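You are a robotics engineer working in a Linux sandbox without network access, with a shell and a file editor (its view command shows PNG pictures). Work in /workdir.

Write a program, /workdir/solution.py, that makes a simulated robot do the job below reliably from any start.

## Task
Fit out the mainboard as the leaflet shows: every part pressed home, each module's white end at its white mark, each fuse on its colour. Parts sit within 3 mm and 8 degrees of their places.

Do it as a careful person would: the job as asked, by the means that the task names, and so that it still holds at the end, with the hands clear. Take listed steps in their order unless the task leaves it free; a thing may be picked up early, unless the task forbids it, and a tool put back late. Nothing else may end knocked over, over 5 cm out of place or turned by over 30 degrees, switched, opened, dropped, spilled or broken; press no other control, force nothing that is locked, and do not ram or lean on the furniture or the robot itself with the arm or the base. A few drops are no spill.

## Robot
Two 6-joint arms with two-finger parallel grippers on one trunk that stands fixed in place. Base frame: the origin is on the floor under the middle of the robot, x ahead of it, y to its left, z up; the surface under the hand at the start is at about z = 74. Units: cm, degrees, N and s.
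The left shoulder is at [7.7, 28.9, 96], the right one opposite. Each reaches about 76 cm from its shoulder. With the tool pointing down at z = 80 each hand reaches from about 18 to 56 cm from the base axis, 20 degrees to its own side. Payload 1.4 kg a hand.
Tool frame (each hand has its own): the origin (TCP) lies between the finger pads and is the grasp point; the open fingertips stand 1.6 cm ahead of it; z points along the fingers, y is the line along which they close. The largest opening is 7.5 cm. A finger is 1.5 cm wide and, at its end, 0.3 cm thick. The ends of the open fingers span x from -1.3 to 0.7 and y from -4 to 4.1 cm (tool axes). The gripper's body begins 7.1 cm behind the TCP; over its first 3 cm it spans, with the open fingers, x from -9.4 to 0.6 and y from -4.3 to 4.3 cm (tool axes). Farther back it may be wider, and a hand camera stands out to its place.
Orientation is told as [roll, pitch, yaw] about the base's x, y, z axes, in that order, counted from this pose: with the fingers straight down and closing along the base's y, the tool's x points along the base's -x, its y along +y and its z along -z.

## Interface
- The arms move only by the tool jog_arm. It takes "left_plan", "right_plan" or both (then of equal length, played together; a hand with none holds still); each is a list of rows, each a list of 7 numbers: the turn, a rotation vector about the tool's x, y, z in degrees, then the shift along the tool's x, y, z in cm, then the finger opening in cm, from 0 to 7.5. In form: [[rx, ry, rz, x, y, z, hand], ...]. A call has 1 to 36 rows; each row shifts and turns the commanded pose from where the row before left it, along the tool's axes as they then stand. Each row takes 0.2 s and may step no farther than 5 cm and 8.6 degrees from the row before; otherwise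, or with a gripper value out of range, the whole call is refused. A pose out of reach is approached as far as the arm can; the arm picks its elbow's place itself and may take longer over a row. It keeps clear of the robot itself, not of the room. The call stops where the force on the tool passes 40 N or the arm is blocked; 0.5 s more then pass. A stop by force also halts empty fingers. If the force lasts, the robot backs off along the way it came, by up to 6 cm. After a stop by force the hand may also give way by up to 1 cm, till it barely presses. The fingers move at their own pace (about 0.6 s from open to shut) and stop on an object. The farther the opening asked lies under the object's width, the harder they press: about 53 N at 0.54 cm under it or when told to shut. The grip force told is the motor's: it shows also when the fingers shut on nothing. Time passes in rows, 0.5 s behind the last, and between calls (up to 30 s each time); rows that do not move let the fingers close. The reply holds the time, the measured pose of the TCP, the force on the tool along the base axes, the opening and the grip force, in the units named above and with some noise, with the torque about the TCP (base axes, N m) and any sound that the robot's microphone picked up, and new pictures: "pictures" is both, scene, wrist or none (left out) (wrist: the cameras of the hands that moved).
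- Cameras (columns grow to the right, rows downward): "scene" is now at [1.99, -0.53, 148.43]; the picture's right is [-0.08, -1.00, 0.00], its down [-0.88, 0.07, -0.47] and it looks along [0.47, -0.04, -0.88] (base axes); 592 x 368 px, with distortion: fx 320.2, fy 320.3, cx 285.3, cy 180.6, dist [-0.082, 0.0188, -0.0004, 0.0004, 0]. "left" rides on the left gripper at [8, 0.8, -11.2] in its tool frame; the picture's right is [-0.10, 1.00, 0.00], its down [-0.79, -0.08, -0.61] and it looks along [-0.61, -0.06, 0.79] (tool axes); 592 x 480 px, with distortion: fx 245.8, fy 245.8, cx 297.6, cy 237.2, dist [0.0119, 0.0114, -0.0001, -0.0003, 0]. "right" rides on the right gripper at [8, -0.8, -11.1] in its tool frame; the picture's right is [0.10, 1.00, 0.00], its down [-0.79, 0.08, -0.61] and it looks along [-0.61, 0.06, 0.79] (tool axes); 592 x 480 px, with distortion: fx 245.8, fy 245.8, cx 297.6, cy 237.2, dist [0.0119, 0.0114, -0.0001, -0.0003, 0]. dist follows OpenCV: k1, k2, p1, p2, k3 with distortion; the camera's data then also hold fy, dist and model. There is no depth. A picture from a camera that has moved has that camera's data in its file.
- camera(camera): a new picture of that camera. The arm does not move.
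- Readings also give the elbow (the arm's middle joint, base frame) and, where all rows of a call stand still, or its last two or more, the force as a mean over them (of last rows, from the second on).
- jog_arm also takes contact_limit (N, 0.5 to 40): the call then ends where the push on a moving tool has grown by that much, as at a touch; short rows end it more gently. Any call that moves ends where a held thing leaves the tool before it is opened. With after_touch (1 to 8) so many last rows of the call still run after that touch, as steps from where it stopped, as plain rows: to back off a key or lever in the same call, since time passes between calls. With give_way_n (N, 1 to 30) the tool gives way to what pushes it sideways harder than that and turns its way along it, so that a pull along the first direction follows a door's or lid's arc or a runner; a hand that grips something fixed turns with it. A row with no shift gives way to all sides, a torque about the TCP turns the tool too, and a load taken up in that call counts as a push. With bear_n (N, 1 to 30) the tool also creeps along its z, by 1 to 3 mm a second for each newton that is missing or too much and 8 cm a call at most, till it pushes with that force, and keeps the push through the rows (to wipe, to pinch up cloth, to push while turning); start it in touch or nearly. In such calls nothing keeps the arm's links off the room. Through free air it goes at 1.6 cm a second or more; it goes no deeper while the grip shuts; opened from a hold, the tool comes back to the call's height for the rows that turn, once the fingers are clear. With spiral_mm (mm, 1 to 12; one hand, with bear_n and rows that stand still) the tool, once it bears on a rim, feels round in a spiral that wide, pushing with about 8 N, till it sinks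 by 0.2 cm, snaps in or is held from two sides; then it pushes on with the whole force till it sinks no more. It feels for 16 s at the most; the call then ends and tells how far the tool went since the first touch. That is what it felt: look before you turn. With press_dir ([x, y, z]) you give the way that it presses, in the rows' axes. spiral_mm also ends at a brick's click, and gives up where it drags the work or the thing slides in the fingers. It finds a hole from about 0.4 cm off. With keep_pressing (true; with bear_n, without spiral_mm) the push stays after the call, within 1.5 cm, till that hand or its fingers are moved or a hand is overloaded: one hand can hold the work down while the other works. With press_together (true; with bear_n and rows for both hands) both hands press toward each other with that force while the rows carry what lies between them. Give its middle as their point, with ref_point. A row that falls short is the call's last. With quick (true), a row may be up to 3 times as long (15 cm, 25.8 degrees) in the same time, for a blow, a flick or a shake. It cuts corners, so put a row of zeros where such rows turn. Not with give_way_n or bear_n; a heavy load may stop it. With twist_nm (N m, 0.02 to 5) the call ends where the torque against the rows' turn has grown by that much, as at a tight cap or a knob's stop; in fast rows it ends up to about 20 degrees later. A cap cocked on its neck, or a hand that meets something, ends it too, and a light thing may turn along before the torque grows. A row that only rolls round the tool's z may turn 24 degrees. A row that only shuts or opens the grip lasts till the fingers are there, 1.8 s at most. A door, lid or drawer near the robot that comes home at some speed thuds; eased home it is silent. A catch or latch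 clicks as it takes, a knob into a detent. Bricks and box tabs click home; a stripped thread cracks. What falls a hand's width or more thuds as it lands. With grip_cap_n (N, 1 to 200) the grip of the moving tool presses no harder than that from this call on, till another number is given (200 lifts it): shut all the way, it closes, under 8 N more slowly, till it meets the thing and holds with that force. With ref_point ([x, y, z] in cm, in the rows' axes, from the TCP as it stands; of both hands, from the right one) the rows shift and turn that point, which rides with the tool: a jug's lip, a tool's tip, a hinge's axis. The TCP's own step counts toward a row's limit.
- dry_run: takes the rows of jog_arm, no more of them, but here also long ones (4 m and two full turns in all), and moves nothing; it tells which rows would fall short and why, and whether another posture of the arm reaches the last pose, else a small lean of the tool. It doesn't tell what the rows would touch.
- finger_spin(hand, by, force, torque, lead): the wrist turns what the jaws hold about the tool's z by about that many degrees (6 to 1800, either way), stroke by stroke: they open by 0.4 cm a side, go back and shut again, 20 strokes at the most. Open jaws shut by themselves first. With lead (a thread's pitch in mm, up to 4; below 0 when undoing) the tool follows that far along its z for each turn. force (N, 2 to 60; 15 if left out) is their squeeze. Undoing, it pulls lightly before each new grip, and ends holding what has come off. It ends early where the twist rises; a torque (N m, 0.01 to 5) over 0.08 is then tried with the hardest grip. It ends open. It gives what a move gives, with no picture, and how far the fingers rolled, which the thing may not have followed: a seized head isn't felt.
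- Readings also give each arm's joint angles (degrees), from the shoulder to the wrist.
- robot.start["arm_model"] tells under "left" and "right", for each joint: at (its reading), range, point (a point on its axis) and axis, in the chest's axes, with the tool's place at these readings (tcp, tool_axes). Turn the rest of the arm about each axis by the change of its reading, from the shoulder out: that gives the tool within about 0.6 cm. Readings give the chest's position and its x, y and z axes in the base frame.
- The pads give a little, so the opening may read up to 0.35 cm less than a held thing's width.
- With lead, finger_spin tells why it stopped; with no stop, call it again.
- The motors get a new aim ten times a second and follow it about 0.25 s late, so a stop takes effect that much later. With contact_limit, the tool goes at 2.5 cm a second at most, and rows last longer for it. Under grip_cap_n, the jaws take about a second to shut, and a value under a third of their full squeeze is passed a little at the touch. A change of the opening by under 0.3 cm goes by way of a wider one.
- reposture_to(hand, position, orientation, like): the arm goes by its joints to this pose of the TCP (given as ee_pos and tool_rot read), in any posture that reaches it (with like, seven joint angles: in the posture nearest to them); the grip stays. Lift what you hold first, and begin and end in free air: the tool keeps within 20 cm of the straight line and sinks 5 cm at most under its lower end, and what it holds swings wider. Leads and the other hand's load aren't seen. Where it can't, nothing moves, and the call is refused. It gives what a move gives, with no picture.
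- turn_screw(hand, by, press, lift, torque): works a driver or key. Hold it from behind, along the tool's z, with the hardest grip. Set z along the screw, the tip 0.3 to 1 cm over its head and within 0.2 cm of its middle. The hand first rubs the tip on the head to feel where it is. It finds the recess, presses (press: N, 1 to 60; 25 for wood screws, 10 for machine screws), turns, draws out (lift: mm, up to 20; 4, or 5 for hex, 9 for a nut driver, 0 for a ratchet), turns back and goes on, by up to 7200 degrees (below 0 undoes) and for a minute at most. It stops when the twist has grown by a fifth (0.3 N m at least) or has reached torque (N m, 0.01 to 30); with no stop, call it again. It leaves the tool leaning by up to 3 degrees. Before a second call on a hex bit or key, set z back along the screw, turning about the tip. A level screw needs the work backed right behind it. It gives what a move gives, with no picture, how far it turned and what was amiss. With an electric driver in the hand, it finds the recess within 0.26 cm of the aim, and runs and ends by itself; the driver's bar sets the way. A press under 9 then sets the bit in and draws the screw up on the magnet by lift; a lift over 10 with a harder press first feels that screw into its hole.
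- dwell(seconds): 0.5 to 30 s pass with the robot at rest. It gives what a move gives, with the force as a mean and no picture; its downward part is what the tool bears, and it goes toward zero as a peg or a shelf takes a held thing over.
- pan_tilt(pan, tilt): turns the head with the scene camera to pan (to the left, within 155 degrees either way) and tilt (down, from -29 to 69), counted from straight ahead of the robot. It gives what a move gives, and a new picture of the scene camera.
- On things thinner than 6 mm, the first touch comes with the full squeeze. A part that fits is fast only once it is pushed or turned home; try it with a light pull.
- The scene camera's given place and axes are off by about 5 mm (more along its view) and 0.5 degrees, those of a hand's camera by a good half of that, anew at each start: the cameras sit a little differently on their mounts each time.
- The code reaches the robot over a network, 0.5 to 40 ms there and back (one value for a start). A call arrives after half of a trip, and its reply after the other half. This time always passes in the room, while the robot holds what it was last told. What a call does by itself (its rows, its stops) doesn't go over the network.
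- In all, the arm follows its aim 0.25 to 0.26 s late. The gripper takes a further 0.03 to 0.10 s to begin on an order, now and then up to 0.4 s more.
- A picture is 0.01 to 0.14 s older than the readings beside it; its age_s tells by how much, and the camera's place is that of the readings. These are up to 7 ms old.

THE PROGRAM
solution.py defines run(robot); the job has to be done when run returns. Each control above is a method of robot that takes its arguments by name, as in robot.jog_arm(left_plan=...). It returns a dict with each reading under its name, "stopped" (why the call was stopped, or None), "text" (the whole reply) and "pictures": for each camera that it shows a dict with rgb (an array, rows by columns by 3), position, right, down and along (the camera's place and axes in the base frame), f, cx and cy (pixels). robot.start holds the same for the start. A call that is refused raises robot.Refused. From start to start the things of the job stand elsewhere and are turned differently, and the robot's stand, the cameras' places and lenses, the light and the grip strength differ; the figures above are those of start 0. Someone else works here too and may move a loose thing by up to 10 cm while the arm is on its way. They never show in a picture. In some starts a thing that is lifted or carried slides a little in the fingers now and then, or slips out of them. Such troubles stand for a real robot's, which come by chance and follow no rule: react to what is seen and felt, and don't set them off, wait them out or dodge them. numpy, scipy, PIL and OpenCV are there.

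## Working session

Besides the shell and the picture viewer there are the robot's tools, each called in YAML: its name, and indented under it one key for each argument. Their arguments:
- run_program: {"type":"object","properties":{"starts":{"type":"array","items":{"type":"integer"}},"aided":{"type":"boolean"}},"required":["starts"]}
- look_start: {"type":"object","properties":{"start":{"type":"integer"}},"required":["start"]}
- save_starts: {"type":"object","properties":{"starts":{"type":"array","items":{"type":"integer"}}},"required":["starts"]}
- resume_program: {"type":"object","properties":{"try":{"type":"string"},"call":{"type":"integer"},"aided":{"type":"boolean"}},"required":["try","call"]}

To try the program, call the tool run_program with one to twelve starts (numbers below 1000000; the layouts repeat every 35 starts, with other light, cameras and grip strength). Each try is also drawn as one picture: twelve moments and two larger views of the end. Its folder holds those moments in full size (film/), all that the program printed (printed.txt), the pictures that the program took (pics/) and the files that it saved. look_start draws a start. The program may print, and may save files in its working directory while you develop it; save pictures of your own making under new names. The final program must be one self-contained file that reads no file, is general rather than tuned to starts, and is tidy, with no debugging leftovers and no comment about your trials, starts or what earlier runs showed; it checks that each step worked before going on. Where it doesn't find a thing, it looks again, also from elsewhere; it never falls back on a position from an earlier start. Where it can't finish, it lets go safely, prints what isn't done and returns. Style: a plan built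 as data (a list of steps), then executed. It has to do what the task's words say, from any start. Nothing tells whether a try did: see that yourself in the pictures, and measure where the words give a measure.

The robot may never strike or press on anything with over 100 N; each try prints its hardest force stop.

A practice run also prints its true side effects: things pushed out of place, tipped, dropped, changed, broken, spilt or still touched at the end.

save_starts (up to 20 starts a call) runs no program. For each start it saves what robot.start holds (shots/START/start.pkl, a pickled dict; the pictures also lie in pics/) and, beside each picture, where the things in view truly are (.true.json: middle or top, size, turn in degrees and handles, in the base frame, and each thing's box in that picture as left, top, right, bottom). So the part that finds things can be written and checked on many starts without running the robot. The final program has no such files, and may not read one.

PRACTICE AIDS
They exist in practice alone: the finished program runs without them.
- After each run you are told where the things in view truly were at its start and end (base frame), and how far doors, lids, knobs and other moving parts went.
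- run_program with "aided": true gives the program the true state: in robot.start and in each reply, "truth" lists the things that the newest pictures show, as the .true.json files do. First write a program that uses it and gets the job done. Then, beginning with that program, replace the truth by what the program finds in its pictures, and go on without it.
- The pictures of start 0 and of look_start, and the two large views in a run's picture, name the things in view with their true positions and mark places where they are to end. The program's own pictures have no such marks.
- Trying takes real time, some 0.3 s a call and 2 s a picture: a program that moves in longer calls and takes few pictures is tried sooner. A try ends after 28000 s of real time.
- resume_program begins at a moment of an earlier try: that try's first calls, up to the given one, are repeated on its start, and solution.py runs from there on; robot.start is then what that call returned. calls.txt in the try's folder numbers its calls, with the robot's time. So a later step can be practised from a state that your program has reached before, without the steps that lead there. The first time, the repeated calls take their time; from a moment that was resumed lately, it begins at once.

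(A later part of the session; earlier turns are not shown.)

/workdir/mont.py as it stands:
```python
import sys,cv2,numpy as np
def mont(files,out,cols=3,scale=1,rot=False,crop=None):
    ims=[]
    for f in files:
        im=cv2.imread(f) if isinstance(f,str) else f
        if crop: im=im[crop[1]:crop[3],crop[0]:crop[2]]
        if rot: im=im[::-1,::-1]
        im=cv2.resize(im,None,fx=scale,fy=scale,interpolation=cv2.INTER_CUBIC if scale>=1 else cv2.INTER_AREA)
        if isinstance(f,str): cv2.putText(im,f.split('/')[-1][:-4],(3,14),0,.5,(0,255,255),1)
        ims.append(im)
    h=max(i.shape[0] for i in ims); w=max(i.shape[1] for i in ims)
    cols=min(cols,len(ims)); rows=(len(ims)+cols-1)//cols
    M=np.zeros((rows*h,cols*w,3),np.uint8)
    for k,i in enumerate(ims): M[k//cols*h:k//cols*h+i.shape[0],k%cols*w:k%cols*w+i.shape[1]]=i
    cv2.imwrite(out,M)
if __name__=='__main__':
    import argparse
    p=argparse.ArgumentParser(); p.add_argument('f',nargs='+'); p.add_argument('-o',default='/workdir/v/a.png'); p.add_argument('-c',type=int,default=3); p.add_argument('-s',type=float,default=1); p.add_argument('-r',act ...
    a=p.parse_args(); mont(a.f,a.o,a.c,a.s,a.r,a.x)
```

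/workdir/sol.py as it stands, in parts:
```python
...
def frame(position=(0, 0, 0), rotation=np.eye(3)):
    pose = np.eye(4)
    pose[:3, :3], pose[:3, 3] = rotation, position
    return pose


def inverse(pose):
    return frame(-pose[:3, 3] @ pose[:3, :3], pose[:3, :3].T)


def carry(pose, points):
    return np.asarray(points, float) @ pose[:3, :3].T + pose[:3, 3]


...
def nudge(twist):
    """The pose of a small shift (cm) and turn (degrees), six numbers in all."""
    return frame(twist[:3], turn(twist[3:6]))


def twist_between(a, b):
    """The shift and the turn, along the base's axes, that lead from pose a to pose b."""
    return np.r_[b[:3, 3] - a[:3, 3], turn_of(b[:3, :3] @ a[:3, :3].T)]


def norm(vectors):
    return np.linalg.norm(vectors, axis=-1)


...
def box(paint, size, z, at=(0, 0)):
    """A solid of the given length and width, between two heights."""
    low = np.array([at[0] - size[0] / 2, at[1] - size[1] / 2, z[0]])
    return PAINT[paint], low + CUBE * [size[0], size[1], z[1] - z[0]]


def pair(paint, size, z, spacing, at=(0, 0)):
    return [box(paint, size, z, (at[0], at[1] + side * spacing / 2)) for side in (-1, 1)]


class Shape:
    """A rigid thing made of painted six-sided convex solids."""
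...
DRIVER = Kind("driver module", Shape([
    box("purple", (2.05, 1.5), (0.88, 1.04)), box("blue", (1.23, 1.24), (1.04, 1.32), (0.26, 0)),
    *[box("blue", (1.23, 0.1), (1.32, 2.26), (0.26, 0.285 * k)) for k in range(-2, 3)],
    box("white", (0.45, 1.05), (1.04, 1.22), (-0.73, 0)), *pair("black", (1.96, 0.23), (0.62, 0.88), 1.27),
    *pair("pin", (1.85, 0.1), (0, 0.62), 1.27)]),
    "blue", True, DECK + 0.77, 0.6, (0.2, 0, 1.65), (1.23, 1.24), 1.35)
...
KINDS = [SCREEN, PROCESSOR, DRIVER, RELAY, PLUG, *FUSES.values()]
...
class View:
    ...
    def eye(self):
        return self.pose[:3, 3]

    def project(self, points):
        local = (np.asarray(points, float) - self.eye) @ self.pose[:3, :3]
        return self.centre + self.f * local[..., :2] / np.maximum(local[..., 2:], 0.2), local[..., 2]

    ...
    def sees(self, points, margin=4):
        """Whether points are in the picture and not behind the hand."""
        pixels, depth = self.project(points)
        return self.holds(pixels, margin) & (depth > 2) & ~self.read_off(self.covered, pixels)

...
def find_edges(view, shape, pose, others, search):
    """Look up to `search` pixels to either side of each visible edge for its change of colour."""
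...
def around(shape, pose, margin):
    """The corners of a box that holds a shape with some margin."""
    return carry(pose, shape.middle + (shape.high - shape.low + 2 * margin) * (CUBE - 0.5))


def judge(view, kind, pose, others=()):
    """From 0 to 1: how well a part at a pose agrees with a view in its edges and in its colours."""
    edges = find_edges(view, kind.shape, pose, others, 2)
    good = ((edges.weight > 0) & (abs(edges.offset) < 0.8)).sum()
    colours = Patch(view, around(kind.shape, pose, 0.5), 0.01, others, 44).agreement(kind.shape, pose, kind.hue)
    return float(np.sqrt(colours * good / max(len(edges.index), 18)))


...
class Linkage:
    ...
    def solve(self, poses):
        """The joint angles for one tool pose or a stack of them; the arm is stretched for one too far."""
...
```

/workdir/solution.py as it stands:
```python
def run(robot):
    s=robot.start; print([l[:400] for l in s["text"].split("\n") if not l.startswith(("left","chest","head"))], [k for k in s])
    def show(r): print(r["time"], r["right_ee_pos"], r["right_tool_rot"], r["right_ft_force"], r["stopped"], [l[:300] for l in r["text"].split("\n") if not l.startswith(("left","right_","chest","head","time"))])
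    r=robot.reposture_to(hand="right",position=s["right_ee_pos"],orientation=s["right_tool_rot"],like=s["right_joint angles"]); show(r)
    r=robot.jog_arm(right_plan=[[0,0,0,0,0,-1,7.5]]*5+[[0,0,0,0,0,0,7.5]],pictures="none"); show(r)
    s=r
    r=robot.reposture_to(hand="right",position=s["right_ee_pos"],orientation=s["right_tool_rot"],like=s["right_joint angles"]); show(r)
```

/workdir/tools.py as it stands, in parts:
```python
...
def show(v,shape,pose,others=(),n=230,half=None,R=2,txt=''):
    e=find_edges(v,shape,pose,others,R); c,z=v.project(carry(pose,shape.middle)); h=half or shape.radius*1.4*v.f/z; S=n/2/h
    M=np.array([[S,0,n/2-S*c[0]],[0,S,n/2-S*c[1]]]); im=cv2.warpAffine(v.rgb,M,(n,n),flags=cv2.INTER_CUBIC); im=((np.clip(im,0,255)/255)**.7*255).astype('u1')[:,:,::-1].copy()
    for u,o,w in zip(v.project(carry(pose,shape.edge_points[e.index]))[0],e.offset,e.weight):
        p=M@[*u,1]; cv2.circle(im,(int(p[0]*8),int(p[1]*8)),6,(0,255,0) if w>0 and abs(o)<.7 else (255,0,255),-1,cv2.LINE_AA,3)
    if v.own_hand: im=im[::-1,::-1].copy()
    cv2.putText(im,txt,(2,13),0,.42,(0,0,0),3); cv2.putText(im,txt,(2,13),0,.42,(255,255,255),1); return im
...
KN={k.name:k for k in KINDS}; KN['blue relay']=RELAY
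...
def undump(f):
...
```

```bash
cd /workdir && cat dbg.py st.py tools.py sn.py t5.py build.py ed.py refit.py
```

```text
import numpy as np,pickle,cv2,os,time,sys
np.set_printoptions(precision=2,suppress=True,linewidth=220)
OUT=None; N=[0]; T0=time.time(); LAST={}; SN=[0]; ON=[False]
def P(*a):
    global OUT
    if not ON[0]: return
    if OUT is None: OUT=open('out.txt','a')
    print(f'[{N[0]}]',*[f'{x:.2f}' if isinstance(x,(float,np.floating)) else x for x in a],file=OUT,flush=True)
class Rec:
    def __init__(s,r):
        s.r=r; s.start=r.start; s.Refused=r.Refused; s.f=open('log.txt','a'); LAST.update(r.start); ON[0]=True; N[0]=0; SN[0]=0
        global OUT; OUT=None
        os.makedirs('snap',exist_ok=True)
    def __getattr__(s,name):
        def call(**k):
            t=time.time(); r=getattr(s.r,name)(**k); N[0]+=1; LAST.update(r)
            h='left' if 'left_plan' in k or k.get('camera')=='left' else 'right'
            extra=[l for l in r['text'].split('\n') if l.split(':')[0] not in r and 'allow a turn' not in l]
            pl=k.get(h+'_plan'); o={a:b for a,b in k.items() if 'plan' not in a and a!='pictures'}
            if name=='jog_arm': print(N[0],h[0],len(pl),np.sum(pl,0)[:6],'g%.2f'%pl[-1][6],o,'->',r[h+'_ee_pos'],r[h+'_tool_rot'],'F',r[h+'_ft_force'],'g',r[h+'_finger_gap'],r[h+'_finger_force'],r['stopped'],'t',r['time'],'%.1fs'%(time.time()-t),extra,file=s.f,flush=True)
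            else: print(N[0],name,o,'t',r.get('time'),'%.1fs'%(time.time()-t),file=s.f,flush=True)
            if name=='jog_arm' and (o or r['stopped'] or extra): P('   call',o,r['stopped'],extra,'F',r[h+'_ft_force'])
            return r
        return call
def snap(G,v,things,txt='',half=None,n=300):
    if not ON[0]: return
    shape,pose=things[0]; c,z=v.project(G['carry'](pose,shape.middle)); h=half or max(shape.radius*1.6,3.0)*v.f/z; S=n/2/h
    M=np.array([[S,0,n/2-S*c[0]],[0,S,n/2-S*c[1]]]); im=cv2.warpAffine(v.rgb,M,(n,n),flags=cv2.INTER_CUBIC); im=((np.clip(im,0,255)/255)**.7*255).astype('u1')[:,:,::-1].copy()
    for i,(shape,pose) in enumerate(things):
        e=G['find_edges'](v,shape,pose,things[:i]+things[i+1:],2)
        for u,o,w in zip(v.project(G['carry'](pose,shape.edge_points[e.index]))[0],e.offset,e.weight):
            p=M@[*u,1]; cv2.circle(im,(int(p[0]*8),int(p[1]*8)),5,(0,255,0) if w>0 and abs(o)<.7 else (255,0,255),-1,cv2.LINE_AA,3)
    if v.own_hand: im=im[::-1,::-1].copy()
    txt=f'{N[0]} {txt}'; cv2.putText(im,txt,(2,13),0,.42,(0,0,0),3); cv2.putText(im,txt,(2,13),0,.42,(255,255,255),1)
    SN[0]+=1; cv2.imwrite(f'snap/{N[0]:04d}_{SN[0]:03d}.png',im)
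def dump(name,obj):
    if not ON[0]: return
    def enc(o):
        t=type(o).__name__
        if t=='View': return dict(view=1,rgb=cv2.imencode('.png',np.clip(o.rgb*.8+.5,0,255).astype('u1'))[1],pose=o.pose,f=o.f,centre=o.centre,size=o.size,own_hand=enc(o.own_hand),covered=np.packbits(o.covered))
        if t=='Shape': return dict(shape=1,paints=o.paints,corners=o.corners)
        if t in('list','tuple'): return [enc(x) for x in o]
        return o
    pickle.dump(enc(obj),open(f'snap/{N[0]:04d}_{name}.pkl','wb'))
def true_near(p):
    T=LAST.get('truth') or []
    if not T: return None
    t=min(T,key=lambda t:np.linalg.norm(np.array(t['centre'])-p)); return t['name'],t['centre'],t['yaw'],t['tilt']
import sys,glob,re
for d in sorted(glob.glob(f'/workdir/runs/{sys.argv[1]}_start*'),key=lambda d:int(d.split('start')[1])):
    L=open(d+'/out.txt').read().split('\n')
    T=[l for l in L if '!!!!!' in l]
    print(d.split('/')[-1],'calls',L[-2].split()[0],'moves',sum('=====' in l for l in L),'pecks',sum('gauge off' in l for l in L),'pushes',sum('PUSHED' in l for l in L),'inspections',sum('seated?' in l for l in L),'troubles',len(T))
    for l in T[:int(sys.argv[2]) if len(sys.argv)>2 else 6]: print('    ',l[:150].replace('!!!!! ',''))
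from sol import *
import pickle,json,time
from mont import mont
from kin import rpy
np.set_printoptions(precision=2,suppress=True,linewidth=200)
def campose(c): return frame(c['position'],squared_up(np.array([c['right'],c['down'],c['along']]).T))
def show(v,shape,pose,others=(),n=230,half=None,R=2,txt=''):
    e=find_edges(v,shape,pose,others,R); c,z=v.project(carry(pose,shape.middle)); h=half or shape.radius*1.4*v.f/z; S=n/2/h
    M=np.array([[S,0,n/2-S*c[0]],[0,S,n/2-S*c[1]]]); im=cv2.warpAffine(v.rgb,M,(n,n),flags=cv2.INTER_CUBIC); im=((np.clip(im,0,255)/255)**.7*255).astype('u1')[:,:,::-1].copy()
    for u,o,w in zip(v.project(carry(pose,shape.edge_points[e.index]))[0],e.offset,e.weight):
        p=M@[*u,1]; cv2.circle(im,(int(p[0]*8),int(p[1]*8)),6,(0,255,0) if w>0 and abs(o)<.7 else (255,0,255),-1,cv2.LINE_AA,3)
    if v.own_hand: im=im[::-1,::-1].copy()
    cv2.putText(im,txt,(2,13),0,.42,(0,0,0),3); cv2.putText(im,txt,(2,13),0,.42,(255,255,255),1); return im
def truth(s):
    T={}
    for c in['scene','left','right']:
        for t in json.load(open(f'/workdir/shots/{s}/pics/000_{c}.true.json'))['things']: T[tuple(t['centre'])]=t
    return list(T.values())
KN={k.name:k for k in KINDS}; KN['blue relay']=RELAY

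SH={}
def undump(f):
    def dec(o):
        if isinstance(o,dict) and 'view' in o:
            v=View.__new__(View); v.rgb=cv2.imdecode(o['rgb'],1).astype('f4')/.8; v.pose,v.f,v.centre,v.size=o['pose'],o['f'],o['centre'],o['size']
            v.own_hand=dec(o['own_hand']); v.covered=np.unpackbits(o['covered']).reshape(v.rgb.shape[:2])>0; return v
        if isinstance(o,dict) and 'shape' in o:
            if len(o['paints'])==len(BOARD.paints): return BOARD
            k=o['corners'].tobytes()+o['paints'].tobytes()
            if k not in SH: SH[k]=Shape(list(zip(o['paints'],o['corners'])),2)
            return SH[k]
        if isinstance(o,list): return [dec(x) for x in o]
        return o
    return dec(pickle.load(open(f,'rb')))
def bench(run):
    s=int(run.split('start')[1]); import glob
    class R: start=pickle.load(open(f'/workdir/shots/{s%35}/start.pkl','rb'))
    job=Job(R); views,more,job.board,job.extent,job.clutter,A=undump(sorted(glob.glob(f'/workdir/runs/{run}/snap/*survey.pkl'))[0])
    for a,x in zip(job.arms,A): a.errors,a.mount,a.given_mount=x
    return job,views,more
def pic(v): 
    im=np.clip(v.rgb,0,255).astype('u1')[:,:,::-1].copy(); return im[::-1,::-1].copy() if v.own_hand else im
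def hmap(job):
    im=cv2.applyColorMap((np.sqrt(job.clutter/16)*255).astype('u1'),cv2.COLORMAP_JET); im[~job.extent]=0; return cv2.resize(im[::-1,::-1],None,fx=3,fy=3,interpolation=cv2.INTER_NEAREST)
def rebal(vs):
    for v in vs: v.balance()
def bench2(run,k=0):
    s=int(run.split('start')[1]); import glob
    class R: start=pickle.load(open(f'/workdir/shots/{s%35}/start.pkl','rb'))
    job=Job(R); views,_,job.board,job.extent,job.clutter,A,c,r,job.seated,job.rack,L=undump(sorted(glob.glob(f'/workdir/runs/{run}/snap/*survey.pkl'))[k])
    job.loose=[Part(KN[n],p) for n,p in L]; job.inland=job.extent
    for a,x in zip(job.arms,A): a.errors,a.mount,a.given_mount=x
    return job,views,np.array(c),r
import sys,glob,cv2,numpy as np
from mont import mont
run=sys.argv[1]; ims=[]; size=250
for a in sys.argv[2:]:
    if a.startswith('s='): size=int(a[2:]); continue
    lo,hi=(map(int,a.split('-')) if '-' in a else (int(a),)*2)
    ims+=[f for f in sorted(glob.glob(f'runs/{run}/snap/*.png')) if lo<=int(f.split('/')[-1][:4])<=hi]
mont([cv2.resize(cv2.imread(f),(size,size),interpolation=cv2.INTER_AREA) for f in ims],'v/a.png',1500//size)
from tools import *
import sys,collections
from multiprocessing import Pool
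def tpart(t):
    k=KN[t['name']]; R=turn(Z*(t['yaw']+90))
    if t['tilt']>45: return Part(k,frame([*t['centre'][:2],74],R)@max(RESTS[k],key=lambda r:r[2,1]))
    return Part(k,frame([*t['centre'][:2],74],R))
BP={}
def one(s):
    class R: start=pickle.load(open(f'shots/{s}/start.pkl','rb'))
    job=Job(R); c=R.start['pictures']['scene']; b=locate_board(View(c,campose(c)),frame([50,0,74]),14); job.board=board=frame([*b.pose[:2,3],74])
    if b.share<.6: job.board=board=frame([*BP[s],74])
    job.loose=[tpart(t) for t in truth(s) if t['name'] in KN]; o=f'{s} {board[:2,3].round()} '; t0=time.time()
    job.extent[int((board[0,3]-27)*2):int((board[0,3]+18)*2),int((board[1,3]+62-22)*2):int((board[1,3]+62+25)*2)]=True
    job.inland=job.extent&(job.PLACES[...,0]>20)
    for st in PLAN:
        k=st.kind; c=[p for p in job.loose if p.kind is k]
        if not c: continue
        p=c[0]; g=job.ground(p); spots=job.free_spots(g); o+=k.name[0]+':'
        for i in range(5):
            m=plan_move(p,board@st.seat,job.arms,g,spots,np.zeros((2,240)))
            if not m: o+='FAIL'+str(p.middle[:2].round()); break
            o+=m.arm.side[0].upper()+'xy'[HOLDS[k].axes[m.hold]]+('' if m.style is STYLES[0] else f'({m.style.play},{m.style.skew})'); T=(m.seat if m.stop is None else m.stop)@HOLDS[k].tools[m.hold]
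            if m.stop is None: o+='%d'%round(np.degrees(np.arctan2(T[2,0],-T[2,2]))); break
            p.pose=m.stop
        o+=' '; job.loose.remove(p); job.seated.append((k.shape,st.seat))
    return o+'%.0fs'%(time.time()-t0)
for o in Pool(2).imap(one,[int(a) for a in sys.argv[1:]] or range(35)): print(o,flush=True)
import glob,sys,re
s=''.join(open(f).read() for f in sorted(glob.glob('/workdir/src/s[0-9]_*.py'))).rstrip()+'\n'
open('/workdir/sol.py','w').write(s)
if len(sys.argv)>1:
    if sys.argv[1]=='final': s=''.join(l for l in s.splitlines(True) if not l.rstrip().endswith('#D'))
    elif sys.argv[1]!='dev': s+=open(sys.argv[1]).read()
    open('/workdir/solution.py','w').write(s)
def sub(f,a,b,n=1):
    f='/workdir/src/'+{'1':'s1_geom','2':'s2_shapes','3':'s3_vision','4':'s4_arm','5':'s5_plan','6':'s6_bench','7':'s7_job'}[str(f)]+'.py'
    s=open(f).read(); assert s.count(a)>=1,(f,a); open(f,'w').write(s.replace(a,b,n))
def swap(f,start,end,new):
    f='/workdir/src/'+{'1':'s1_geom','2':'s2_shapes','3':'s3_vision','4':'s4_arm','5':'s5_plan','6':'s6_bench','7':'s7_job'}[str(f)]+'.py'
    s=open(f).read(); i=s.index(start); j=s.index(end,i+1) if end else len(s); open(f,'w').write(s[:i]+new+s[j:])
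from tools import *
def refit(p,mk,obs,fixed=(),its=8,pitch=.13,search=(2,2),w0=100):
    """obs: [view,pose,others,slack,expected,colour]"""
    keys=[k for k in p if k not in fixed]
    S=lambda p,c:Shape(mk(type('o',(),dict(p,c=c))),pitch)
    for it in range(its):
        H=np.eye(len(keys))*w0; g=np.zeros(len(keys)); qs=[]; cache={}
        for o in obs:
            v,pose,oth,slack,exp,col=o
            if col not in cache:
                sh=S(p,col); dP=[]
                for k in keys:
                    s2=S({**p,k:p[k]+1e-6},col); dP.append((s2.edge_points-sh.edge_points)/1e-6 if len(s2.edge_points)==len(sh.edge_points) else sh.edge_points*0)
                cache[col]=sh,np.array(dP)
            sh,dP=cache[col]
            f=fit(sh,pose,[v],oth,slack,search if it<its//2 else (2,2),exp); o[1]=f.pose; qs.append(f.share)
            e=find_edges(v,sh,f.pose,oth,search[0] if it<its//2 else 2); w=e.weight/(1+(e.offset/(search[0]/2 if it<its//2 else .5))**2); Jp=np.einsum('kij,ij->ik',dP[:,e.index],e.slopes[:,:3]); Jc=e.slopes
            ax=np.kron(np.eye(2),f.pose[:3,:3]); sl=np.asarray(slack,float); sl=np.diag(sl**2) if sl.ndim==1 else sl
            pr=np.zeros((7,7)); pr[:6,:6]=ax.T@np.linalg.inv(sl)@ax*.36; pr[6,6]=10
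            c=frame(sh.middle); pull=pr@np.r_[twist_between(f.pose@c,exp@c)@ax,0]
            A=np.linalg.inv(Jc.T@(Jc*w[:,None])+pr); B=Jp.T@(Jc*w[:,None])
            H+=Jp.T@(Jp*w[:,None])-B@A@B.T; g+=Jp.T@(w*e.offset)-B@A@(Jc.T@(w*e.offset)+pull)
        for k,d in zip(keys,np.linalg.solve(H,g)): p[k]+=d
    print(len(obs),np.mean(qs).round(2),{k:round(float(v),3) for k,v in p.items()})
    return S(p,obs[0][5])
```

```bash
cd /workdir && python3 st.py 026 14 | cut -c1-170; for s in 0 2 3 22; do python3 - <<E
import re
L=open('runs/026_start$s/log.txt').read().split('\n')
import collections
T=collections.defaultdict(lambda:[0,0])
for l in L:
    m=re.search(r' t ([\d.]+) ([\d.]+)s',l)
    if m: k='cam' if ' camera ' in l else 'jog'; T[k][0]+=1; T[k][1]+=float(m.group(2)); t=m.group(1)
print($s,dict(T),'sim t',t)
E
done; ls -la runs/026_start0 | head -20; du -sh runs; df -h . | tail -1
```

```text
026_start0 calls [425] moves 12 pecks 28 pushes 6 inspections 5 troubles 9
     [202] sits wrongly [-0.23 -0.44 -0.06 -1.03  0.6   0.48]
     [215] driver module 2 the driver module sits too badly in the fingers
     [242] driver module 2 the driver module sits too badly in the fingers
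     [274] driver module 2 the driver module sits too badly in the fingers
     [302] driver module 2 the driver module sits too badly in the fingers
     [335] driver module 2 the driver module sits too badly in the fingers
     [364] driver module 2 the driver module sits too badly in the fingers
     [396] driver module 2 the driver module sits too badly in the fingers
     [423] driver module 2 the driver module sits too badly in the fingers
026_start2 calls [733] moves 20 pecks 71 pushes 23 inspections 13 troubles 5
     [124] screen module the screen module does not enter its socket
     [181] processor module the processor module is not between the fingers
     [533] red fuse the red fuse is not in its socket
     [702] red fuse the red fuse is no longer where it was
     [720] red fuse the red fuse is no longer where it was
026_start3 calls [817] moves 25 pecks 77 pushes 22 inspections 11 troubles 13
     [62] screen module the screen module is no longer where it was
     [96] screen module the screen module is not between the fingers
     [199] screen module the screen module does not enter its socket
     [287] processor module the processor module sits too badly in the fingers
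     [324] processor module the processor module sits too badly in the fingers
     [613] relay 1 the right hand fell short
     [645] relay 1 the relay sits too badly in the fingers
     [673] relay 1 the relay sits too badly in the fingers
     [700] relay 1 the relay sits too badly in the fingers
     [727] relay 1 the relay sits too badly in the fingers
     [757] relay 1 the relay sits too badly in the fingers
     [788] relay 1 the relay sits too badly in the fingers
     [815] relay 1 the relay sits too badly in the fingers
026_start22 calls [431] moves 12 pecks 56 pushes 14 inspections 4 troubles 9
     [113] screen module the screen module does not enter its socket
     [219] driver module 1 the driver module is not in its socket
     [234] driver module 1 the driver module is no longer where it was
     [293] driver module 1 the driver module does not enter its socket
     [322] driver module 1 the driver module sits too badly in the fingers
     [351] driver module 1 the driver module sits too badly in the fingers
     [377] driver module 1 the driver module is not in the hand
     [402] driver module 1 the driver module sits too badly in the fingers
     [429] driver module 1 the driver module sits too badly in the fingers
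0 {'jog': [223, 616.3999999999994]} sim t 841.6
2 {'jog': [369, 1154.7]} sim t 1511.1
3 {'jog': [436, 1239.0000000000011]} sim t 1558.3
22 {'jog': [234, 717.4999999999999]} sim t 913.8
total 1824
drwxr-xr-x  5 agent agent    4096 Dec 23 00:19 .
drwxr-xr-x 42 agent agent    4096 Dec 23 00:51 ..
-rw-r--r--  1 agent agent    8228 Jan  1  1970 calls.txt
drwxr-xr-x  2 agent agent    4096 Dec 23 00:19 film
-rw-r--r--  1 agent agent 1624733 Jan  1  1970 film.png
-rw-r--r--  1 agent agent   42458 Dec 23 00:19 log.txt
-rw-r--r--  1 agent agent   33555 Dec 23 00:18 out.txt
drwxr-xr-x  2 agent agent   20480 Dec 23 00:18 pics
-rw-r--r--  1 agent agent     798 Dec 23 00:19 printed.txt
drwxr-xr-x  2 agent agent    4096 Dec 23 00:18 snap
-rw-r--r--  1 agent agent   94413 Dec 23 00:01 solution.py
1.9G	runs
/dev/vda        252G  3.8G   78G   5% /
```

```bash
cd /workdir && for s in 0 2 3 22; do echo == $s; python3 - <<E
import re
L=open('runs/026_start$s/out.txt').read().split('\n')
last=None
for i,l in enumerate(L):
    if '=====' in l: h=re.sub(r'Style.*play=','',l)[:95]
    if ' look ' in l: last=l
    if ' held ' in l and last:
        m=re.search(r'tips over foot (\S+) F (\S+) off \[(.*?)\]',last); o=m.group(3).split()
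        print(h[h.index('=====')+6:][:52],'| tips',m.group(1),'off',o[:3],'|',l[l.index('held')+4:][:80]); last=None
E
done | cut -c1-200 | head -60
```

```text
== 0
screen module right axis 0 tilt -29.74 [60.91 -6.68  | tips 0.24 off ['-0.43', '0.17', '-0.24'] |  [0.64 0.78] 0.78 1 [ 0.2   0.01 -0.19  0.2   1.09 -0.16] gap 2.68
processor module left axis 0 tilt -6.29 [52.62 12.29 | tips 0.42 off ['-0.09', '0.03', '-0.08'] |  [0.8  0.87] 0.87 1 [-0.09  0.01  0.02 -0.01 -0.98  0.05] gap 4.32
driver module 1 left axis 1 tilt -17.15 [32.63 -0.88 | tips 1.41 off ['0.08', '-0.', '0.05'] |  [0.74 0.78] 0.78 1 [-0.07  0.03  0.06 -0.25 -0.56  0.49] gap 1.20
driver module 2 left axis 0 tilt -30.10 [59.35  4.11 | tips 1.58 off ['0.17', '0.25', '0.02'] |  [0.41 0.57] 0.57 1 [-0.07 -0.04  0.01  0.08  0.31 -0.23] gap 1.19
driver module 2 right axis 0 tilt -17.24 [29.96  5.1 | tips 1.14 off ['-0.09', '0.52', '-0.42'] |  [0.56 0.56] 0.56 1 [ 0.04 -0.   -0.1   0.14 -0.6  -0.21] gap 1.20
driver module 2 right axis 0 tilt -1.40 [36.03 -3.42 | tips 1.45 off ['0.03', '-0.04', '-0.11'] |  [0.5  0.55] 0.55 1 [ 0.03  0.03 -0.07 -0.06 -1.33  0.2 ] gap 1.20
driver module 2 left axis 0 tilt -29.65 [36.08 -3.56 | tips 1.49 off ['-0.03', '-0.17', '-0.07'] |  [0.3  0.61] 0.61 1 [-0.19 -0.04 -0.06  0.18 -0.39 -0.26] gap 1.16
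driver module 2 right axis 0 tilt 0.25 [35.34 -3.85  | tips 1.55 off ['-0.07', '0.05', '-0.01'] |  [0.32 0.56] 0.56 1 [-0.07  0.05 -0.06  0.01 -1.1   0.12] gap 1.22
driver module 2 right axis 0 tilt -30.47 [36.11 -3.6 | tips 1.58 off ['-0.13', '0.15', '0.03'] |  [0.36 0.53] 0.53 1 [-0.1   0.06  0.02 -0.14 -1.01  0.19] gap 1.18
driver module 2 right axis 0 tilt 23.80 [35.23 -3.76 | tips 1.67 off ['0.16', '-0.21', '0.05'] |  [0.52 0.6 ] 0.60 1 [ 0.05 -0.05 -0.05  0.07  1.65 -0.22] gap 1.18
driver module 2 right axis 0 tilt 23.74 [35.85 -3.68 | tips 1.28 off ['0.04', '0.28', '-0.27'] |  [0.68 0.68] 0.68 1 [-0.01 -0.05 -0.01 -0.05 -1.14 -0.06] gap 1.20
driver module 2 right axis 0 tilt 0.71 [35.91 -3.84  | tips 1.48 off ['-0.08', '-0.11', '-0.08'] |  [0.29 0.5 ] 0.50 1 [-0.05  0.01 -0.11  0.18 -0.42 -0.08] gap 1.19
== 2
screen module left axis 1 tilt -23.41 [59.75 24.51 7 | tips 0.03 off ['0.03', '-0.06', '-0.44'] |  [0.44 0.82] 0.82 1 [ 0.12 -0.01  0.05 -0.14  2.05  0.45] gap 2.68
screen module left axis 1 tilt -0.66 [35.72 11.83 74 | tips 0.65 off ['-0.12', '0.01', '0.15'] |  [0.7  0.69] 0.70 0 [-0.   -0.   -0.   -0.02 -0.    0.03] gap 2.69
processor module left axis 0 tilt -21.56 [58.08 32.0 | tips 0.44 off ['-0.', '-0.', '-0.02'] |  [0.52 0.77] 0.77 1 [-0.07  0.01 -0.02  0.09 -0.15 -0.1 ] gap 4.32
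driver module 1 right axis 1 tilt -47.52 [31.71  7.4 | tips 1.40 off ['-0.03', '0.26', '0.04'] |  [0.74 0.75] 0.75 1 [ 0.   -0.01  0.01 -0.01 -0.46  0.07] gap 1.20
driver module 2 left axis 1 tilt -6.09 [41.57 21.22  | tips 1.20 off ['-0.09', '-0.02', '-0.17'] |  [0.65 0.69] 0.69 1 [ 0.01  0.03 -0.   -0.25  0.44  0.47] gap 1.22
driver module 3 left axis 1 tilt -11.23 [38.8  28.61 | tips 1.48 off ['0.05', '0.1', '0.11'] |  [0.63 0.68] 0.68 1 [-0.09  0.02  0.04 -0.01 -0.34  0.2 ] gap 1.20
driver module 4 left axis 1 tilt -0.05 [48.95 25.2   | tips 1.43 off ['-0.09', '0.09', '0.07'] |  [0.38 0.55] 0.55 1 [-0.12  0.01 -0.04  0.11 -0.76 -0.01] gap 1.19
driver module 4 left axis 1 tilt -12.00 [37.23 28.17 | tips 1.44 off ['-0.02', '0.22', '0.09'] |  [0.64 0.72] 0.72 1 [-0.08  0.02  0.01 -0.09 -0.11  0.2 ] gap 1.19
driver module 5 left axis 1 tilt 0.44 [30.15 27.18 7 | tips 1.31 off ['-0.09', '-0.', '-0.03'] |  [0.59 0.62] 0.62 1 [-0.04  0.01  0.05  0.04  0.37  0.2 ] gap 1.20
driver module 5 right axis 1 tilt -12.00 [33.3   4.3 | tips 1.25 off ['0.15', '-0.08', '-0.11'] |  [0.61 0.62] 0.62 1 [-0.    0.    0.07 -0.09  0.05  0.29] gap 1.18
relay 1 left axis 1 tilt -7.26 [37.67 -4.8  74.65] 0 | tips 0.76 off ['-0.02', '0.13', '-0.16'] |  [0.5  0.64] 0.64 1 [ 0.07 -0.01 -0.2   0.11 -0.43 -0.04] gap 1.81
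relay 2 right axis 1 tilt -29.83 [61.35 -9.94 74.75] | tips 0.87 off ['-0.04', '0.13', '-0.05'] |  [0.67 0.85] 0.85 1 [-0.02  0.01 -0.05  0.06  0.77 -0.06] gap 1.81
red fuse right axis 0 tilt 9.97 [27.09  5.51 74.  ]  | tips 0.36 off ['-0.03', '0.15', '0.32'] |  [0.27 0.37] 0.37 1 [-0.08 -0.05  0.04  0.09  0.88 -0.09] gap 1.81
red fuse left axis 0 tilt 37.19 [ 40.44 -15.8   74.2 | tips -0.32 off ['0.15', '0.09', '-0.34'] |  [0.34 0.89] 0.89 1 [ 0.18 -0.06  0.23  0.19  0.97 -0.26] gap 1.80
== 3
screen module left axis 1 tilt -12.05 [36.24 26.66 7 | tips 0.52 off ['-0.07', '-0.04', '0.06'] |  [0.63 0.69] 0.69 1 [ 0.04  0.02 -0.05 -0.06  2.06 -0.07] gap 2.70
screen module left axis 1 tilt -11.97 [42.22  5.92 7 | tips 0.49 off ['-0.07', '0.02', '0.03'] |  [0.62 0.8 ] 0.80 1 [-0.02 -0.   -0.03  0.04  1.01 -0.01] gap 2.69
processor module left axis 0 tilt -11.98 [56.06 23.2 | tips 0.44 off ['0.04', '0.23', '-0.05'] |  [0.26 0.83] 0.83 1 [-0.16  0.01 -0.21 -0.16  0.43  0.19] gap 4.36
processor module left axis 0 tilt 11.59 [49.92 16.68 | tips 0.30 off ['-0.09', '0.13', '-0.18'] |  [0.44 0.84] 0.84 1 [ 0.11 -0.01 -0.03 -0.09  0.1   0.17] gap 4.33
processor module left axis 0 tilt -0.02 [50.24 16.76 | tips 0.22 off ['-0.11', '-0.15', '-0.24'] |  [0.82 0.81] 0.82 0 [-0.    0.   -0.    0.01  0.02 -0.  ] gap 4.33
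driver module 1 left axis 1 tilt -17.63 [42.9  10.89 | tips 1.36 off ['-0.07', '0.15', '-0.01'] |  [0.75 0.74] 0.75 0 [ 0.    0.    0.    0.   -0.01  0.02] gap 1.21
driver module 2 left axis 1 tilt -0.39 [34.74 20.32  | tips 1.43 off ['-0.05', '0.18', '0.06'] |  [0.45 0.45] 0.45 1 [-0.08  0.01  0.1  -0.16 -0.91  0.12] gap 1.20
driver module 2 left axis 1 tilt -24.00 [41.69  8.38 | tips 1.46 off ['-0.18', '-0.27', '0.1'] |  [0.82 0.81] 0.82 0 [ 0.    0.    0.    0.01 -0.   -0.01] gap 1.18
driver module 3 left axis 1 tilt -30.15 [43.45 19.78 | tips 1.58 off ['0.01', '0.07', '0.21'] |  [0.7 0.7] 0.70 1 [-0.01  0.01  0.01 -0.24  0.56  0.05] gap 1.20
driver module 4 left axis 1 tilt -13.06 [57.99 18.6  | tips 0.68 off ['-0.1', '0.42', '-0.69'] |  [0.54 0.54] 0.54 1 [-0.    0.02  0.03  0.15  0.11 -0.14] gap 1.40
driver module 4 right axis 1 tilt -30.00 [36.19 20.7 | tips 1.38 off ['-0.08', '0.2', '0.01'] |  [0.66 0.69] 0.69 1 [ 0.01 -0.02 -0.02  0.27  0.49 -0.29] gap 1.18
driver module 5 right axis 1 tilt -30.12 [41.81 16.1 | tips 0.43 off ['-0.08', '-0.26', '-0.93'] |  [0.45 0.55] 0.55 1 [ 0.09 -0.02  0.02  0.02  0.11 -0.21] gap 1.45
relay 1 right axis 1 tilt -16.82 [37.27 11.91 75.01] | tips 0.62 off ['0.11', '0.09', '-0.3'] |  [0.61 0.69] 0.69 1 [-0.01  0.   -0.01  0.02  1.25 -0.07] gap 1.79
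relay 1 right axis 0 tilt -36.09 [64.55 -5.93 74.4 ] | tips 0.87 off ['0.13', '0.08', '-0.05'] |  [0.51 0.7 ] 0.70 1 [-0.06 -0.   -0.05 -0.08  1.59  0.11] gap 1.43
relay 1 right axis 1 tilt -17.18 [ 54.15 -17.78  74. | tips 0.85 off ['0.06', '0.01', '-0.06'] |  [0.7  0.75] 0.75 1 [-0.02  0.    0.   -0.01  0.9  -0.03] gap 1.82
relay 1 right axis 1 tilt -18.43 [ 48.79 -17.73  74. | tips 0.91 off ['-0.02', '-0.27', '0.'] |  [0.85 0.85] 0.85 1 [-0.02 -0.    0.04  0.    1.1  -0.03] gap 1.80
relay 1 right axis 1 tilt -19.07 [ 49.2  -17.63  74. | tips 0.82 off ['0.06', '0.06', '-0.09'] |  [0.75 0.87] 0.87 1 [-0.08  0.    0.1   0.04  1.4  -0.04] gap 1.84
relay 1 left axis 1 tilt -42.08 [ 49.13 -17.34  74.6 | tips 0.93 off ['0.01', '-0.28', '0.01'] |  [0.61 0.7 ] 0.70 1 [ 0.03 -0.04 -0.09  0.12 -0.1  -0.15] gap 1.80
relay 1 left axis 1 tilt -23.52 [40.24 11.12 74.63]  | tips 1.01 off ['-0.08', '-0.04', '0.09'] |  [0.66 0.86] 0.86 1 [-0.03 -0.04 -0.05  0.05  1.31 -0.06] gap 1.80
relay 1 left axis 1 tilt -24.62 [39.96 10.77 74.73]  | tips 0.78 off ['-0.2', '0.01', '-0.12'] |  [0.65 0.81] 0.81 1 [-0.03 -0.02 -0.01  0.04  1.56  0.02] gap 1.80
== 22
screen module left axis 1 tilt -12.72 [52.3  11.34 7 | tips 0.44 off ['-0.04', '0.11', '-0.04'] |  [0.56 0.73] 0.73 1 [ 0.05 -0.   -0.13 -0.16  1.36  0.47] gap 2.68
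screen module left axis 1 tilt 11.24 [39.32 22.8  74 | tips 0.47 off ['0.14', '-0.02', '-0.02'] |  [0.66 0.7 ] 0.70 1 [-0.03 -0.01 -0.05 -0.05 -0.89  0.06] gap 2.69
processor module left axis 0 tilt -1.51 [46.78 30.08 | tips 0.61 off ['0.02', '0.26', '0.15'] |  [0.53 0.89] 0.89 1 [-0.    0.   -0.13 -0.07 -0.2   0.06] gap 4.34
driver module 1 left axis 1 tilt -0.86 [33.   18.41  | tips 1.55 off ['0.04', '0.05', '0.19'] |  [0.6  0.69] 0.69 1 [-0.07  0.01 -0.04 -0.    0.03  0.09] gap 1.19
driver module 1 right axis 1 tilt -41.63 [23.93 28.0 | tips 1.12 off ['-0.08', '-0.15', '-0.25'] |  [0.58 0.61] 0.61 1 [-0.05 -0.01  0.04 -0.04 -0.64 -0.31] gap 1.16
driver module 1 left axis 1 tilt -17.47 [35.98 23.31 | tips 1.37 off ['-0.12', '0.13', '0.02'] |  [0.67 0.68] 0.68 1 [-0.04  0.04 -0.04 -0.51 -0.78  0.56] gap 1.18
driver module 1 left axis 0 tilt -0.04 [35.73 22.95  | tips 1.65 off ['0.15', '-0.11', '0.07'] |  [0.29 0.59] 0.59 1 [-0.07 -0.04 -0.09  0.06 -1.12 -0.14] gap 1.13
driver module 1 left axis 1 tilt -23.60 [35.61 22.46 | tips 1.46 off ['0.08', '0.04', '0.1'] |  [0.69 0.7 ] 0.70 1 [-0.04  0.02  0.03 -0.23 -0.12  0.28] gap 1.15
driver module 1 left axis 0 tilt 17.50 [35.83 23.    | tips 1.48 off ['-0.12', '-0.06', '-0.08'] |  [0.51 0.51] 0.51 5 [ -0.22  -0.02   0.01   0.06 -11.7   -0.08] gap 1.19
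```

```bash
cd /workdir && python3 build.py && cat > z1.py <<'E'
from tools import *
import glob
ims=[]
for f in sorted(glob.glob('runs/026_start2/snap/*seated.pkl'))+sorted(glob.glob('runs/026_start3/snap/*seated.pkl')):
    name,views,board,pose,others,seat=undump(f)
    if name!='driver module': continue
    for v in views:
        im=show(v,DRIVER.shape,board@seat,others,n=360,txt=f[-16:-11]+' %.2f'%judge(v,DRIVER,board@seat,others)); ims.append(im)
mont(ims[:12],'v/a.png',4)
E
python3 z1.py
```

```text
(no output)
```

View /workdir/v/a.png

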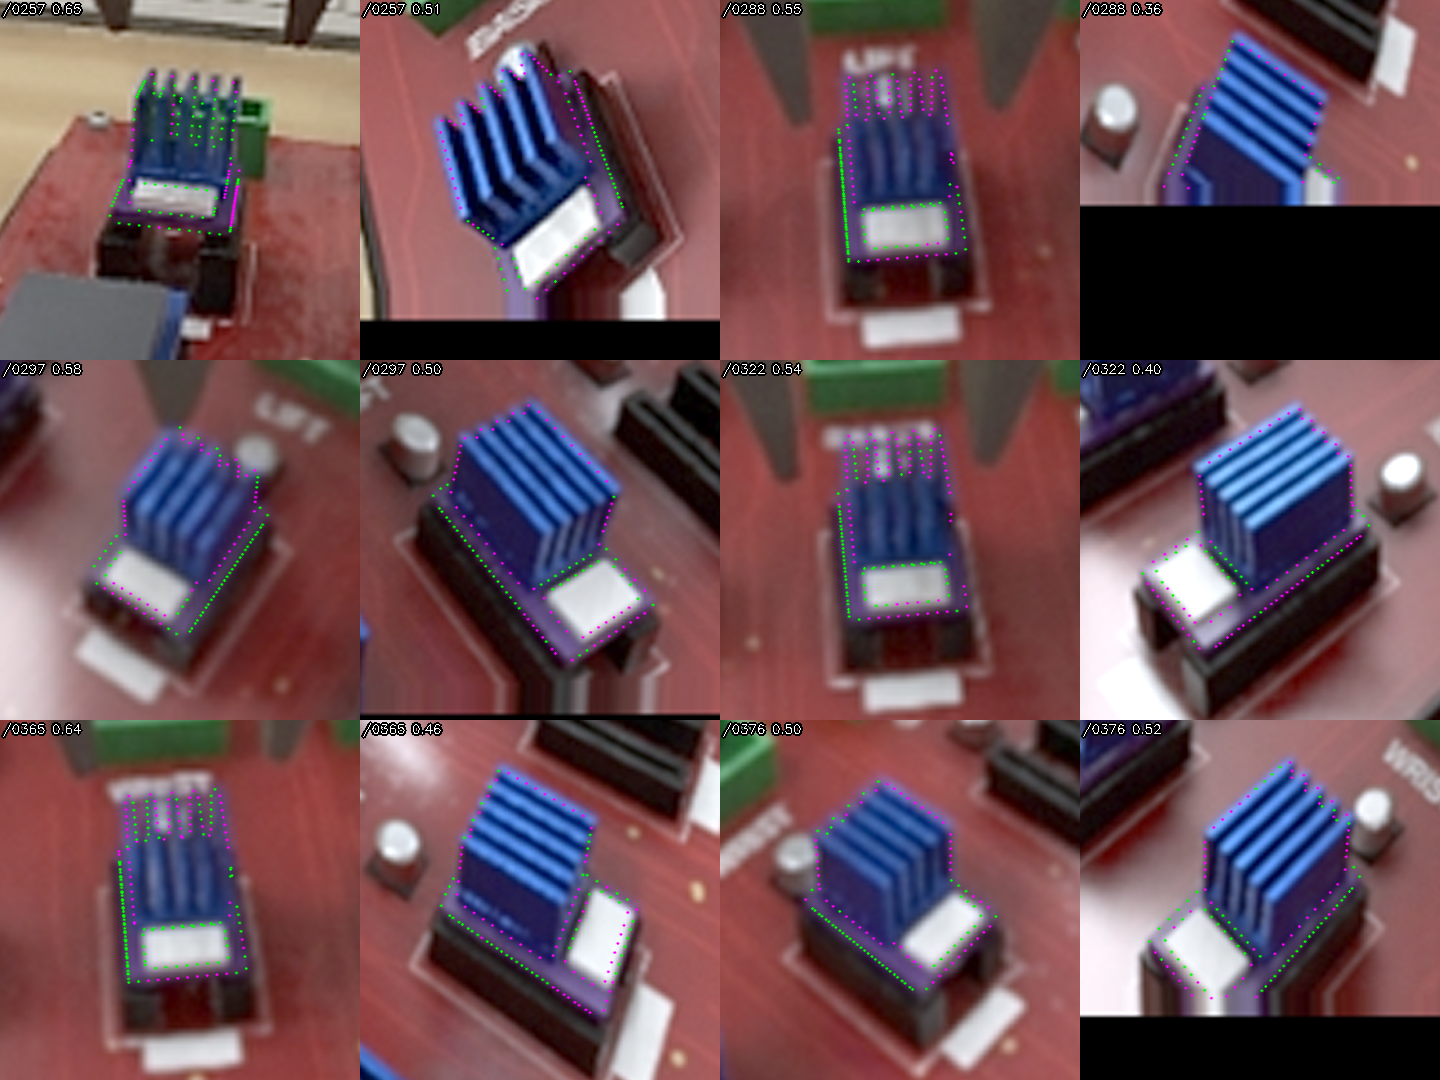

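```bash
cd /workdir && cat > z2.py <<'E'
from tools import *
import glob,sys
def which(shape):
    for k in KINDS:
        if len(k.shape.paints)==len(shape.paints) and (k.shape.paints==shape.paints).all(): return k
def collect(pats):
    O={k.name:[] for k in KINDS}
    for f in sorted(sum([glob.glob(p) for p in pats],[])):
        d=undump(f)
        if f.endswith('gauge.pkl'):
            name,v,tool,gap,pose,others,seat=d; views=[v]; extra=[(KN[name].shape,pose)]
        else:
            name,views,board,pose,others,seat=d; extra=[(KN[name].shape,pose)]
            tw=twist_between(np.array(board)@seat,pose)
            if norm(tw[:3])<.2: others=others+[(KN[name].shape,board@seat)]; extra=[]
        others=[tuple(o) for o in others]
        for v in views:
            for i,(sh,p) in enumerate(others):
                k=which(sh) if i else None
                if k and v.sees(around(sh,p,.2),8).all() and norm(carry(p,sh.middle)-v.eye)<24:
                    O[k.name].append((v,p,others[:i]+others[i+1:]+extra,f))
    return O
def refit(p,mk,obs,slack,its=6,w0=60):
    keys=list(p); S=lambda p:Shape(mk(type('o',(),p)),.13); poses=[o[1] for o in obs]
    for it in range(its):
        H=np.eye(len(keys))*w0; g=np.zeros(len(keys)); qs=[]; sh=S(p); dP=[]; bs=[]
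        for k in keys:
            s2=S({**p,k:p[k]+1e-7}); dP.append((s2.edge_points-sh.edge_points)/1e-7 if len(s2.edge_points)==len(sh.edge_points) else sh.edge_points*0)
        dP=np.array(dP)
        for n,(v,exp,oth,_) in enumerate(obs):
            pose=poses[n]; e=find_edges(v,sh,pose,oth,2)
            if len(e.index)<15: continue
            w=e.weight/(1+(e.offset/(1 if it<2 else .5))**2); Jp=np.einsum('kij,ij->ik',dP[:,e.index],e.slopes[:,:3]); Jc=e.slopes
            qs.append(((e.weight>0)&(abs(e.offset)<.7)).mean())
            ax=np.kron(np.eye(2),pose[:3,:3]); pr=np.zeros((7,7)); pr[:6,:6]=ax.T@np.diag(1/np.array(slack)**2)@ax*.36; pr[6,6]=10
            c=frame(sh.middle); pull=pr@np.r_[twist_between(pose@c,exp@c)@ax,0]
            A=np.linalg.inv(Jc.T@(Jc*w[:,None])+pr); B=Jp.T@(Jc*w[:,None]); st=A@(Jc.T@(w*e.offset)+pull); bs.append(st[6])
            H+=Jp.T@(Jp*w[:,None])-B@A@B.T; g+=Jp.T@(w*e.offset)-B@st
            poses[n]=pose@c@nudge(st)@inverse(c)
        for k,d in zip(keys,np.linalg.solve(H,g)): p[k]+=d
        if it in(0,its-1): print(len(obs),'share',np.mean(qs).round(2),'bias',np.mean(bs).round(2))
    sd=np.sqrt(np.diag(np.linalg.inv(H)))
    print({k:(round(float(v),3),round(float(s),3)) for (k,v),s in zip(p.items(),sd)})
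    return S(p)
M={'driver module':(dict(L=2.05,W=1.5,zt=1.04,sl=1.23,sw=1.24,sx=.26,top=2.26,base=1.32,wl=.45,ww=1.05,wx=-.73,wz=1.22,ft=.1),
   lambda o:[box("purple",(o.L,o.W),(o.zt-.16,o.zt)),box("blue",(o.sl,o.sw),(o.zt,o.base),(o.sx,0)),*[box("blue",(o.sl,o.ft),(o.base,o.top),(o.sx,(o.sw-o.ft)/4*k)) for k in range(-2,3)],
     box("white",(o.wl,o.ww),(o.zt,o.wz),(o.wx,0)),*pair("black",(1.96,.23),(.62,o.zt-.16),1.27)]),
 'screen module':(dict(L=2.8,W=2.8,zt=1.0,gl=1.86,gw=2.55,gx=.21,top=1.4,wl=.4,ww=1.15,wx=-1.09,wz=1.15),
   lambda o:[box("blue",(o.L,o.W),(o.zt-.16,o.zt)),box("black",(o.gl,o.gw),(o.zt,o.top),(o.gx,0)),box("white",(o.wl,o.ww),(o.zt,o.wz),(o.wx,0)),*pair("black",(1.25,.25),(.6,o.zt-.16),2.2)]),
 'processor module':(dict(L=4.4,W=1.78,zt=1.0,gl=2.0,gw=1.45,gx=.62,top=1.32,wl=.78,ww=.78,wx=-1.83,wz=1.4),
   lambda o:[box("blue",(o.L,o.W),(o.zt-.16,o.zt)),box("grey",(o.gl,o.gw),(o.zt,o.top),(o.gx,0)),box("white",(o.wl,o.ww),(o.zt,o.wz),(o.wx,0)),*pair("black",(3.74,.25),(.6,o.zt-.16),1.52)]),
 'relay':(dict(L=1.5,W=1.9,z0=.58,top=2.15),lambda o:[box("sky",(o.L,o.W),(o.z0,o.top))])}
if __name__=='__main__':
    O=collect([f'runs/026_start{s}/snap/*{t}.pkl' for s in (2,3,0) for t in('seated','gauge')])
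    for n,(p,mk) in M.items():
        obs=O[n]; obs=obs[::max(1,len(obs)//90)]
        print(n); refit(p,mk,obs,[.04,.04,.02,.5,.5,1])
E
time python3 z2.py
```

```text
driver module
127 share 0.46 bias -0.07
127 share 0.6 bias -0.04
{'L': (2.022, 0.007), 'W': (1.561, 0.005), 'zt': (1.087, 0.006), 'sl': (1.263, 0.006), 'sw': (1.257, 0.006), 'sx': (0.229, 0.004), 'top': (2.341, 0.007), 'base': (1.344, 0.048), 'wl': (0.45, 0.006), 'ww': (0.953, 0.007), 'wx': (-0.769, 0.004), 'wz': (1.269, 0.007), 'ft': (0.074, 0.006)}
screen module
114 share 0.51 bias 0.21
114 share 0.8 bias -0.07
{'L': (2.776, 0.004), 'W': (2.789, 0.004), 'zt': (1.037, 0.007), 'gl': (1.917, 0.004), 'gw': (2.643, 0.004), 'gx': (0.21, 0.002), 'top': (1.453, 0.007), 'wl': (0.43, 0.004), 'ww': (1.153, 0.006), 'wx': (-1.129, 0.002), 'wz': (1.175, 0.008)}
processor module
63 share 0.53 bias -0.04
63 share 0.83 bias -0.07
{'L': (4.361, 0.006), 'W': (1.749, 0.004), 'zt': (1.057, 0.009), 'gl': (1.933, 0.006), 'gw': (1.44, 0.005), 'gx': (0.605, 0.003), 'top': (1.377, 0.009), 'wl': (0.799, 0.005), 'ww': (0.835, 0.006), 'wx': (-1.831, 0.004), 'wz': (1.424, 0.009)}
relay
9 share 0.25 bias -0.01
9 share 0.75 bias -0.09
{'L': (1.536, 0.01), 'W': (1.884, 0.027), 'z0': (0.74, 0.017), 'top': (2.229, 0.015)}
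real	0m21.597s
user	0m20.750s
sys	0m0.812s
```

```bash
cd /workdir && cat > z3.py <<'E'
from z2 import *
O=collect([f'runs/026_start{s}/snap/*{t}.pkl' for s in (2,3) for t in('seated','gauge')])
p,mk=M['driver module']; obs=O['driver module']; obs=obs[::2]
p.update(zt=1.08,top=2.33,W=1.55)
sh=refit(p,mk,obs,[.04,.04,.02,.5,.5,1])
obs.sort(key=lambda o:norm(carry(o[1],sh.middle)-o[0].eye))
ims=[]
for v,pose,oth,f in obs[:48:4]:
    r=fit(sh,pose,[v],oth,[.04,.04,.02,.5,.5,1],(2,2)); ims.append(show(v,sh,r.pose,oth,n=370,txt=f[-16:-9]+' %.2f'%r.share,half=sh.radius*1.05*v.f/v.project(carry(pose,sh.middle))[1]))
mont(ims,'v/a.png',4)
E
python3 z3.py
```

```text
117 share 0.5 bias -0.04
117 share 0.6 bias -0.05
{'L': (1.951, 0.009), 'W': (1.559, 0.005), 'zt': (1.105, 0.006), 'sl': (1.239, 0.007), 'sw': (1.274, 0.006), 'sx': (0.217, 0.005), 'top': (2.331, 0.007), 'base': (1.362, 0.053), 'wl': (0.454, 0.007), 'ww': (0.954, 0.007), 'wx': (-0.761, 0.005), 'wz': (1.263, 0.007), 'ft': (0.09, 0.006)}
```

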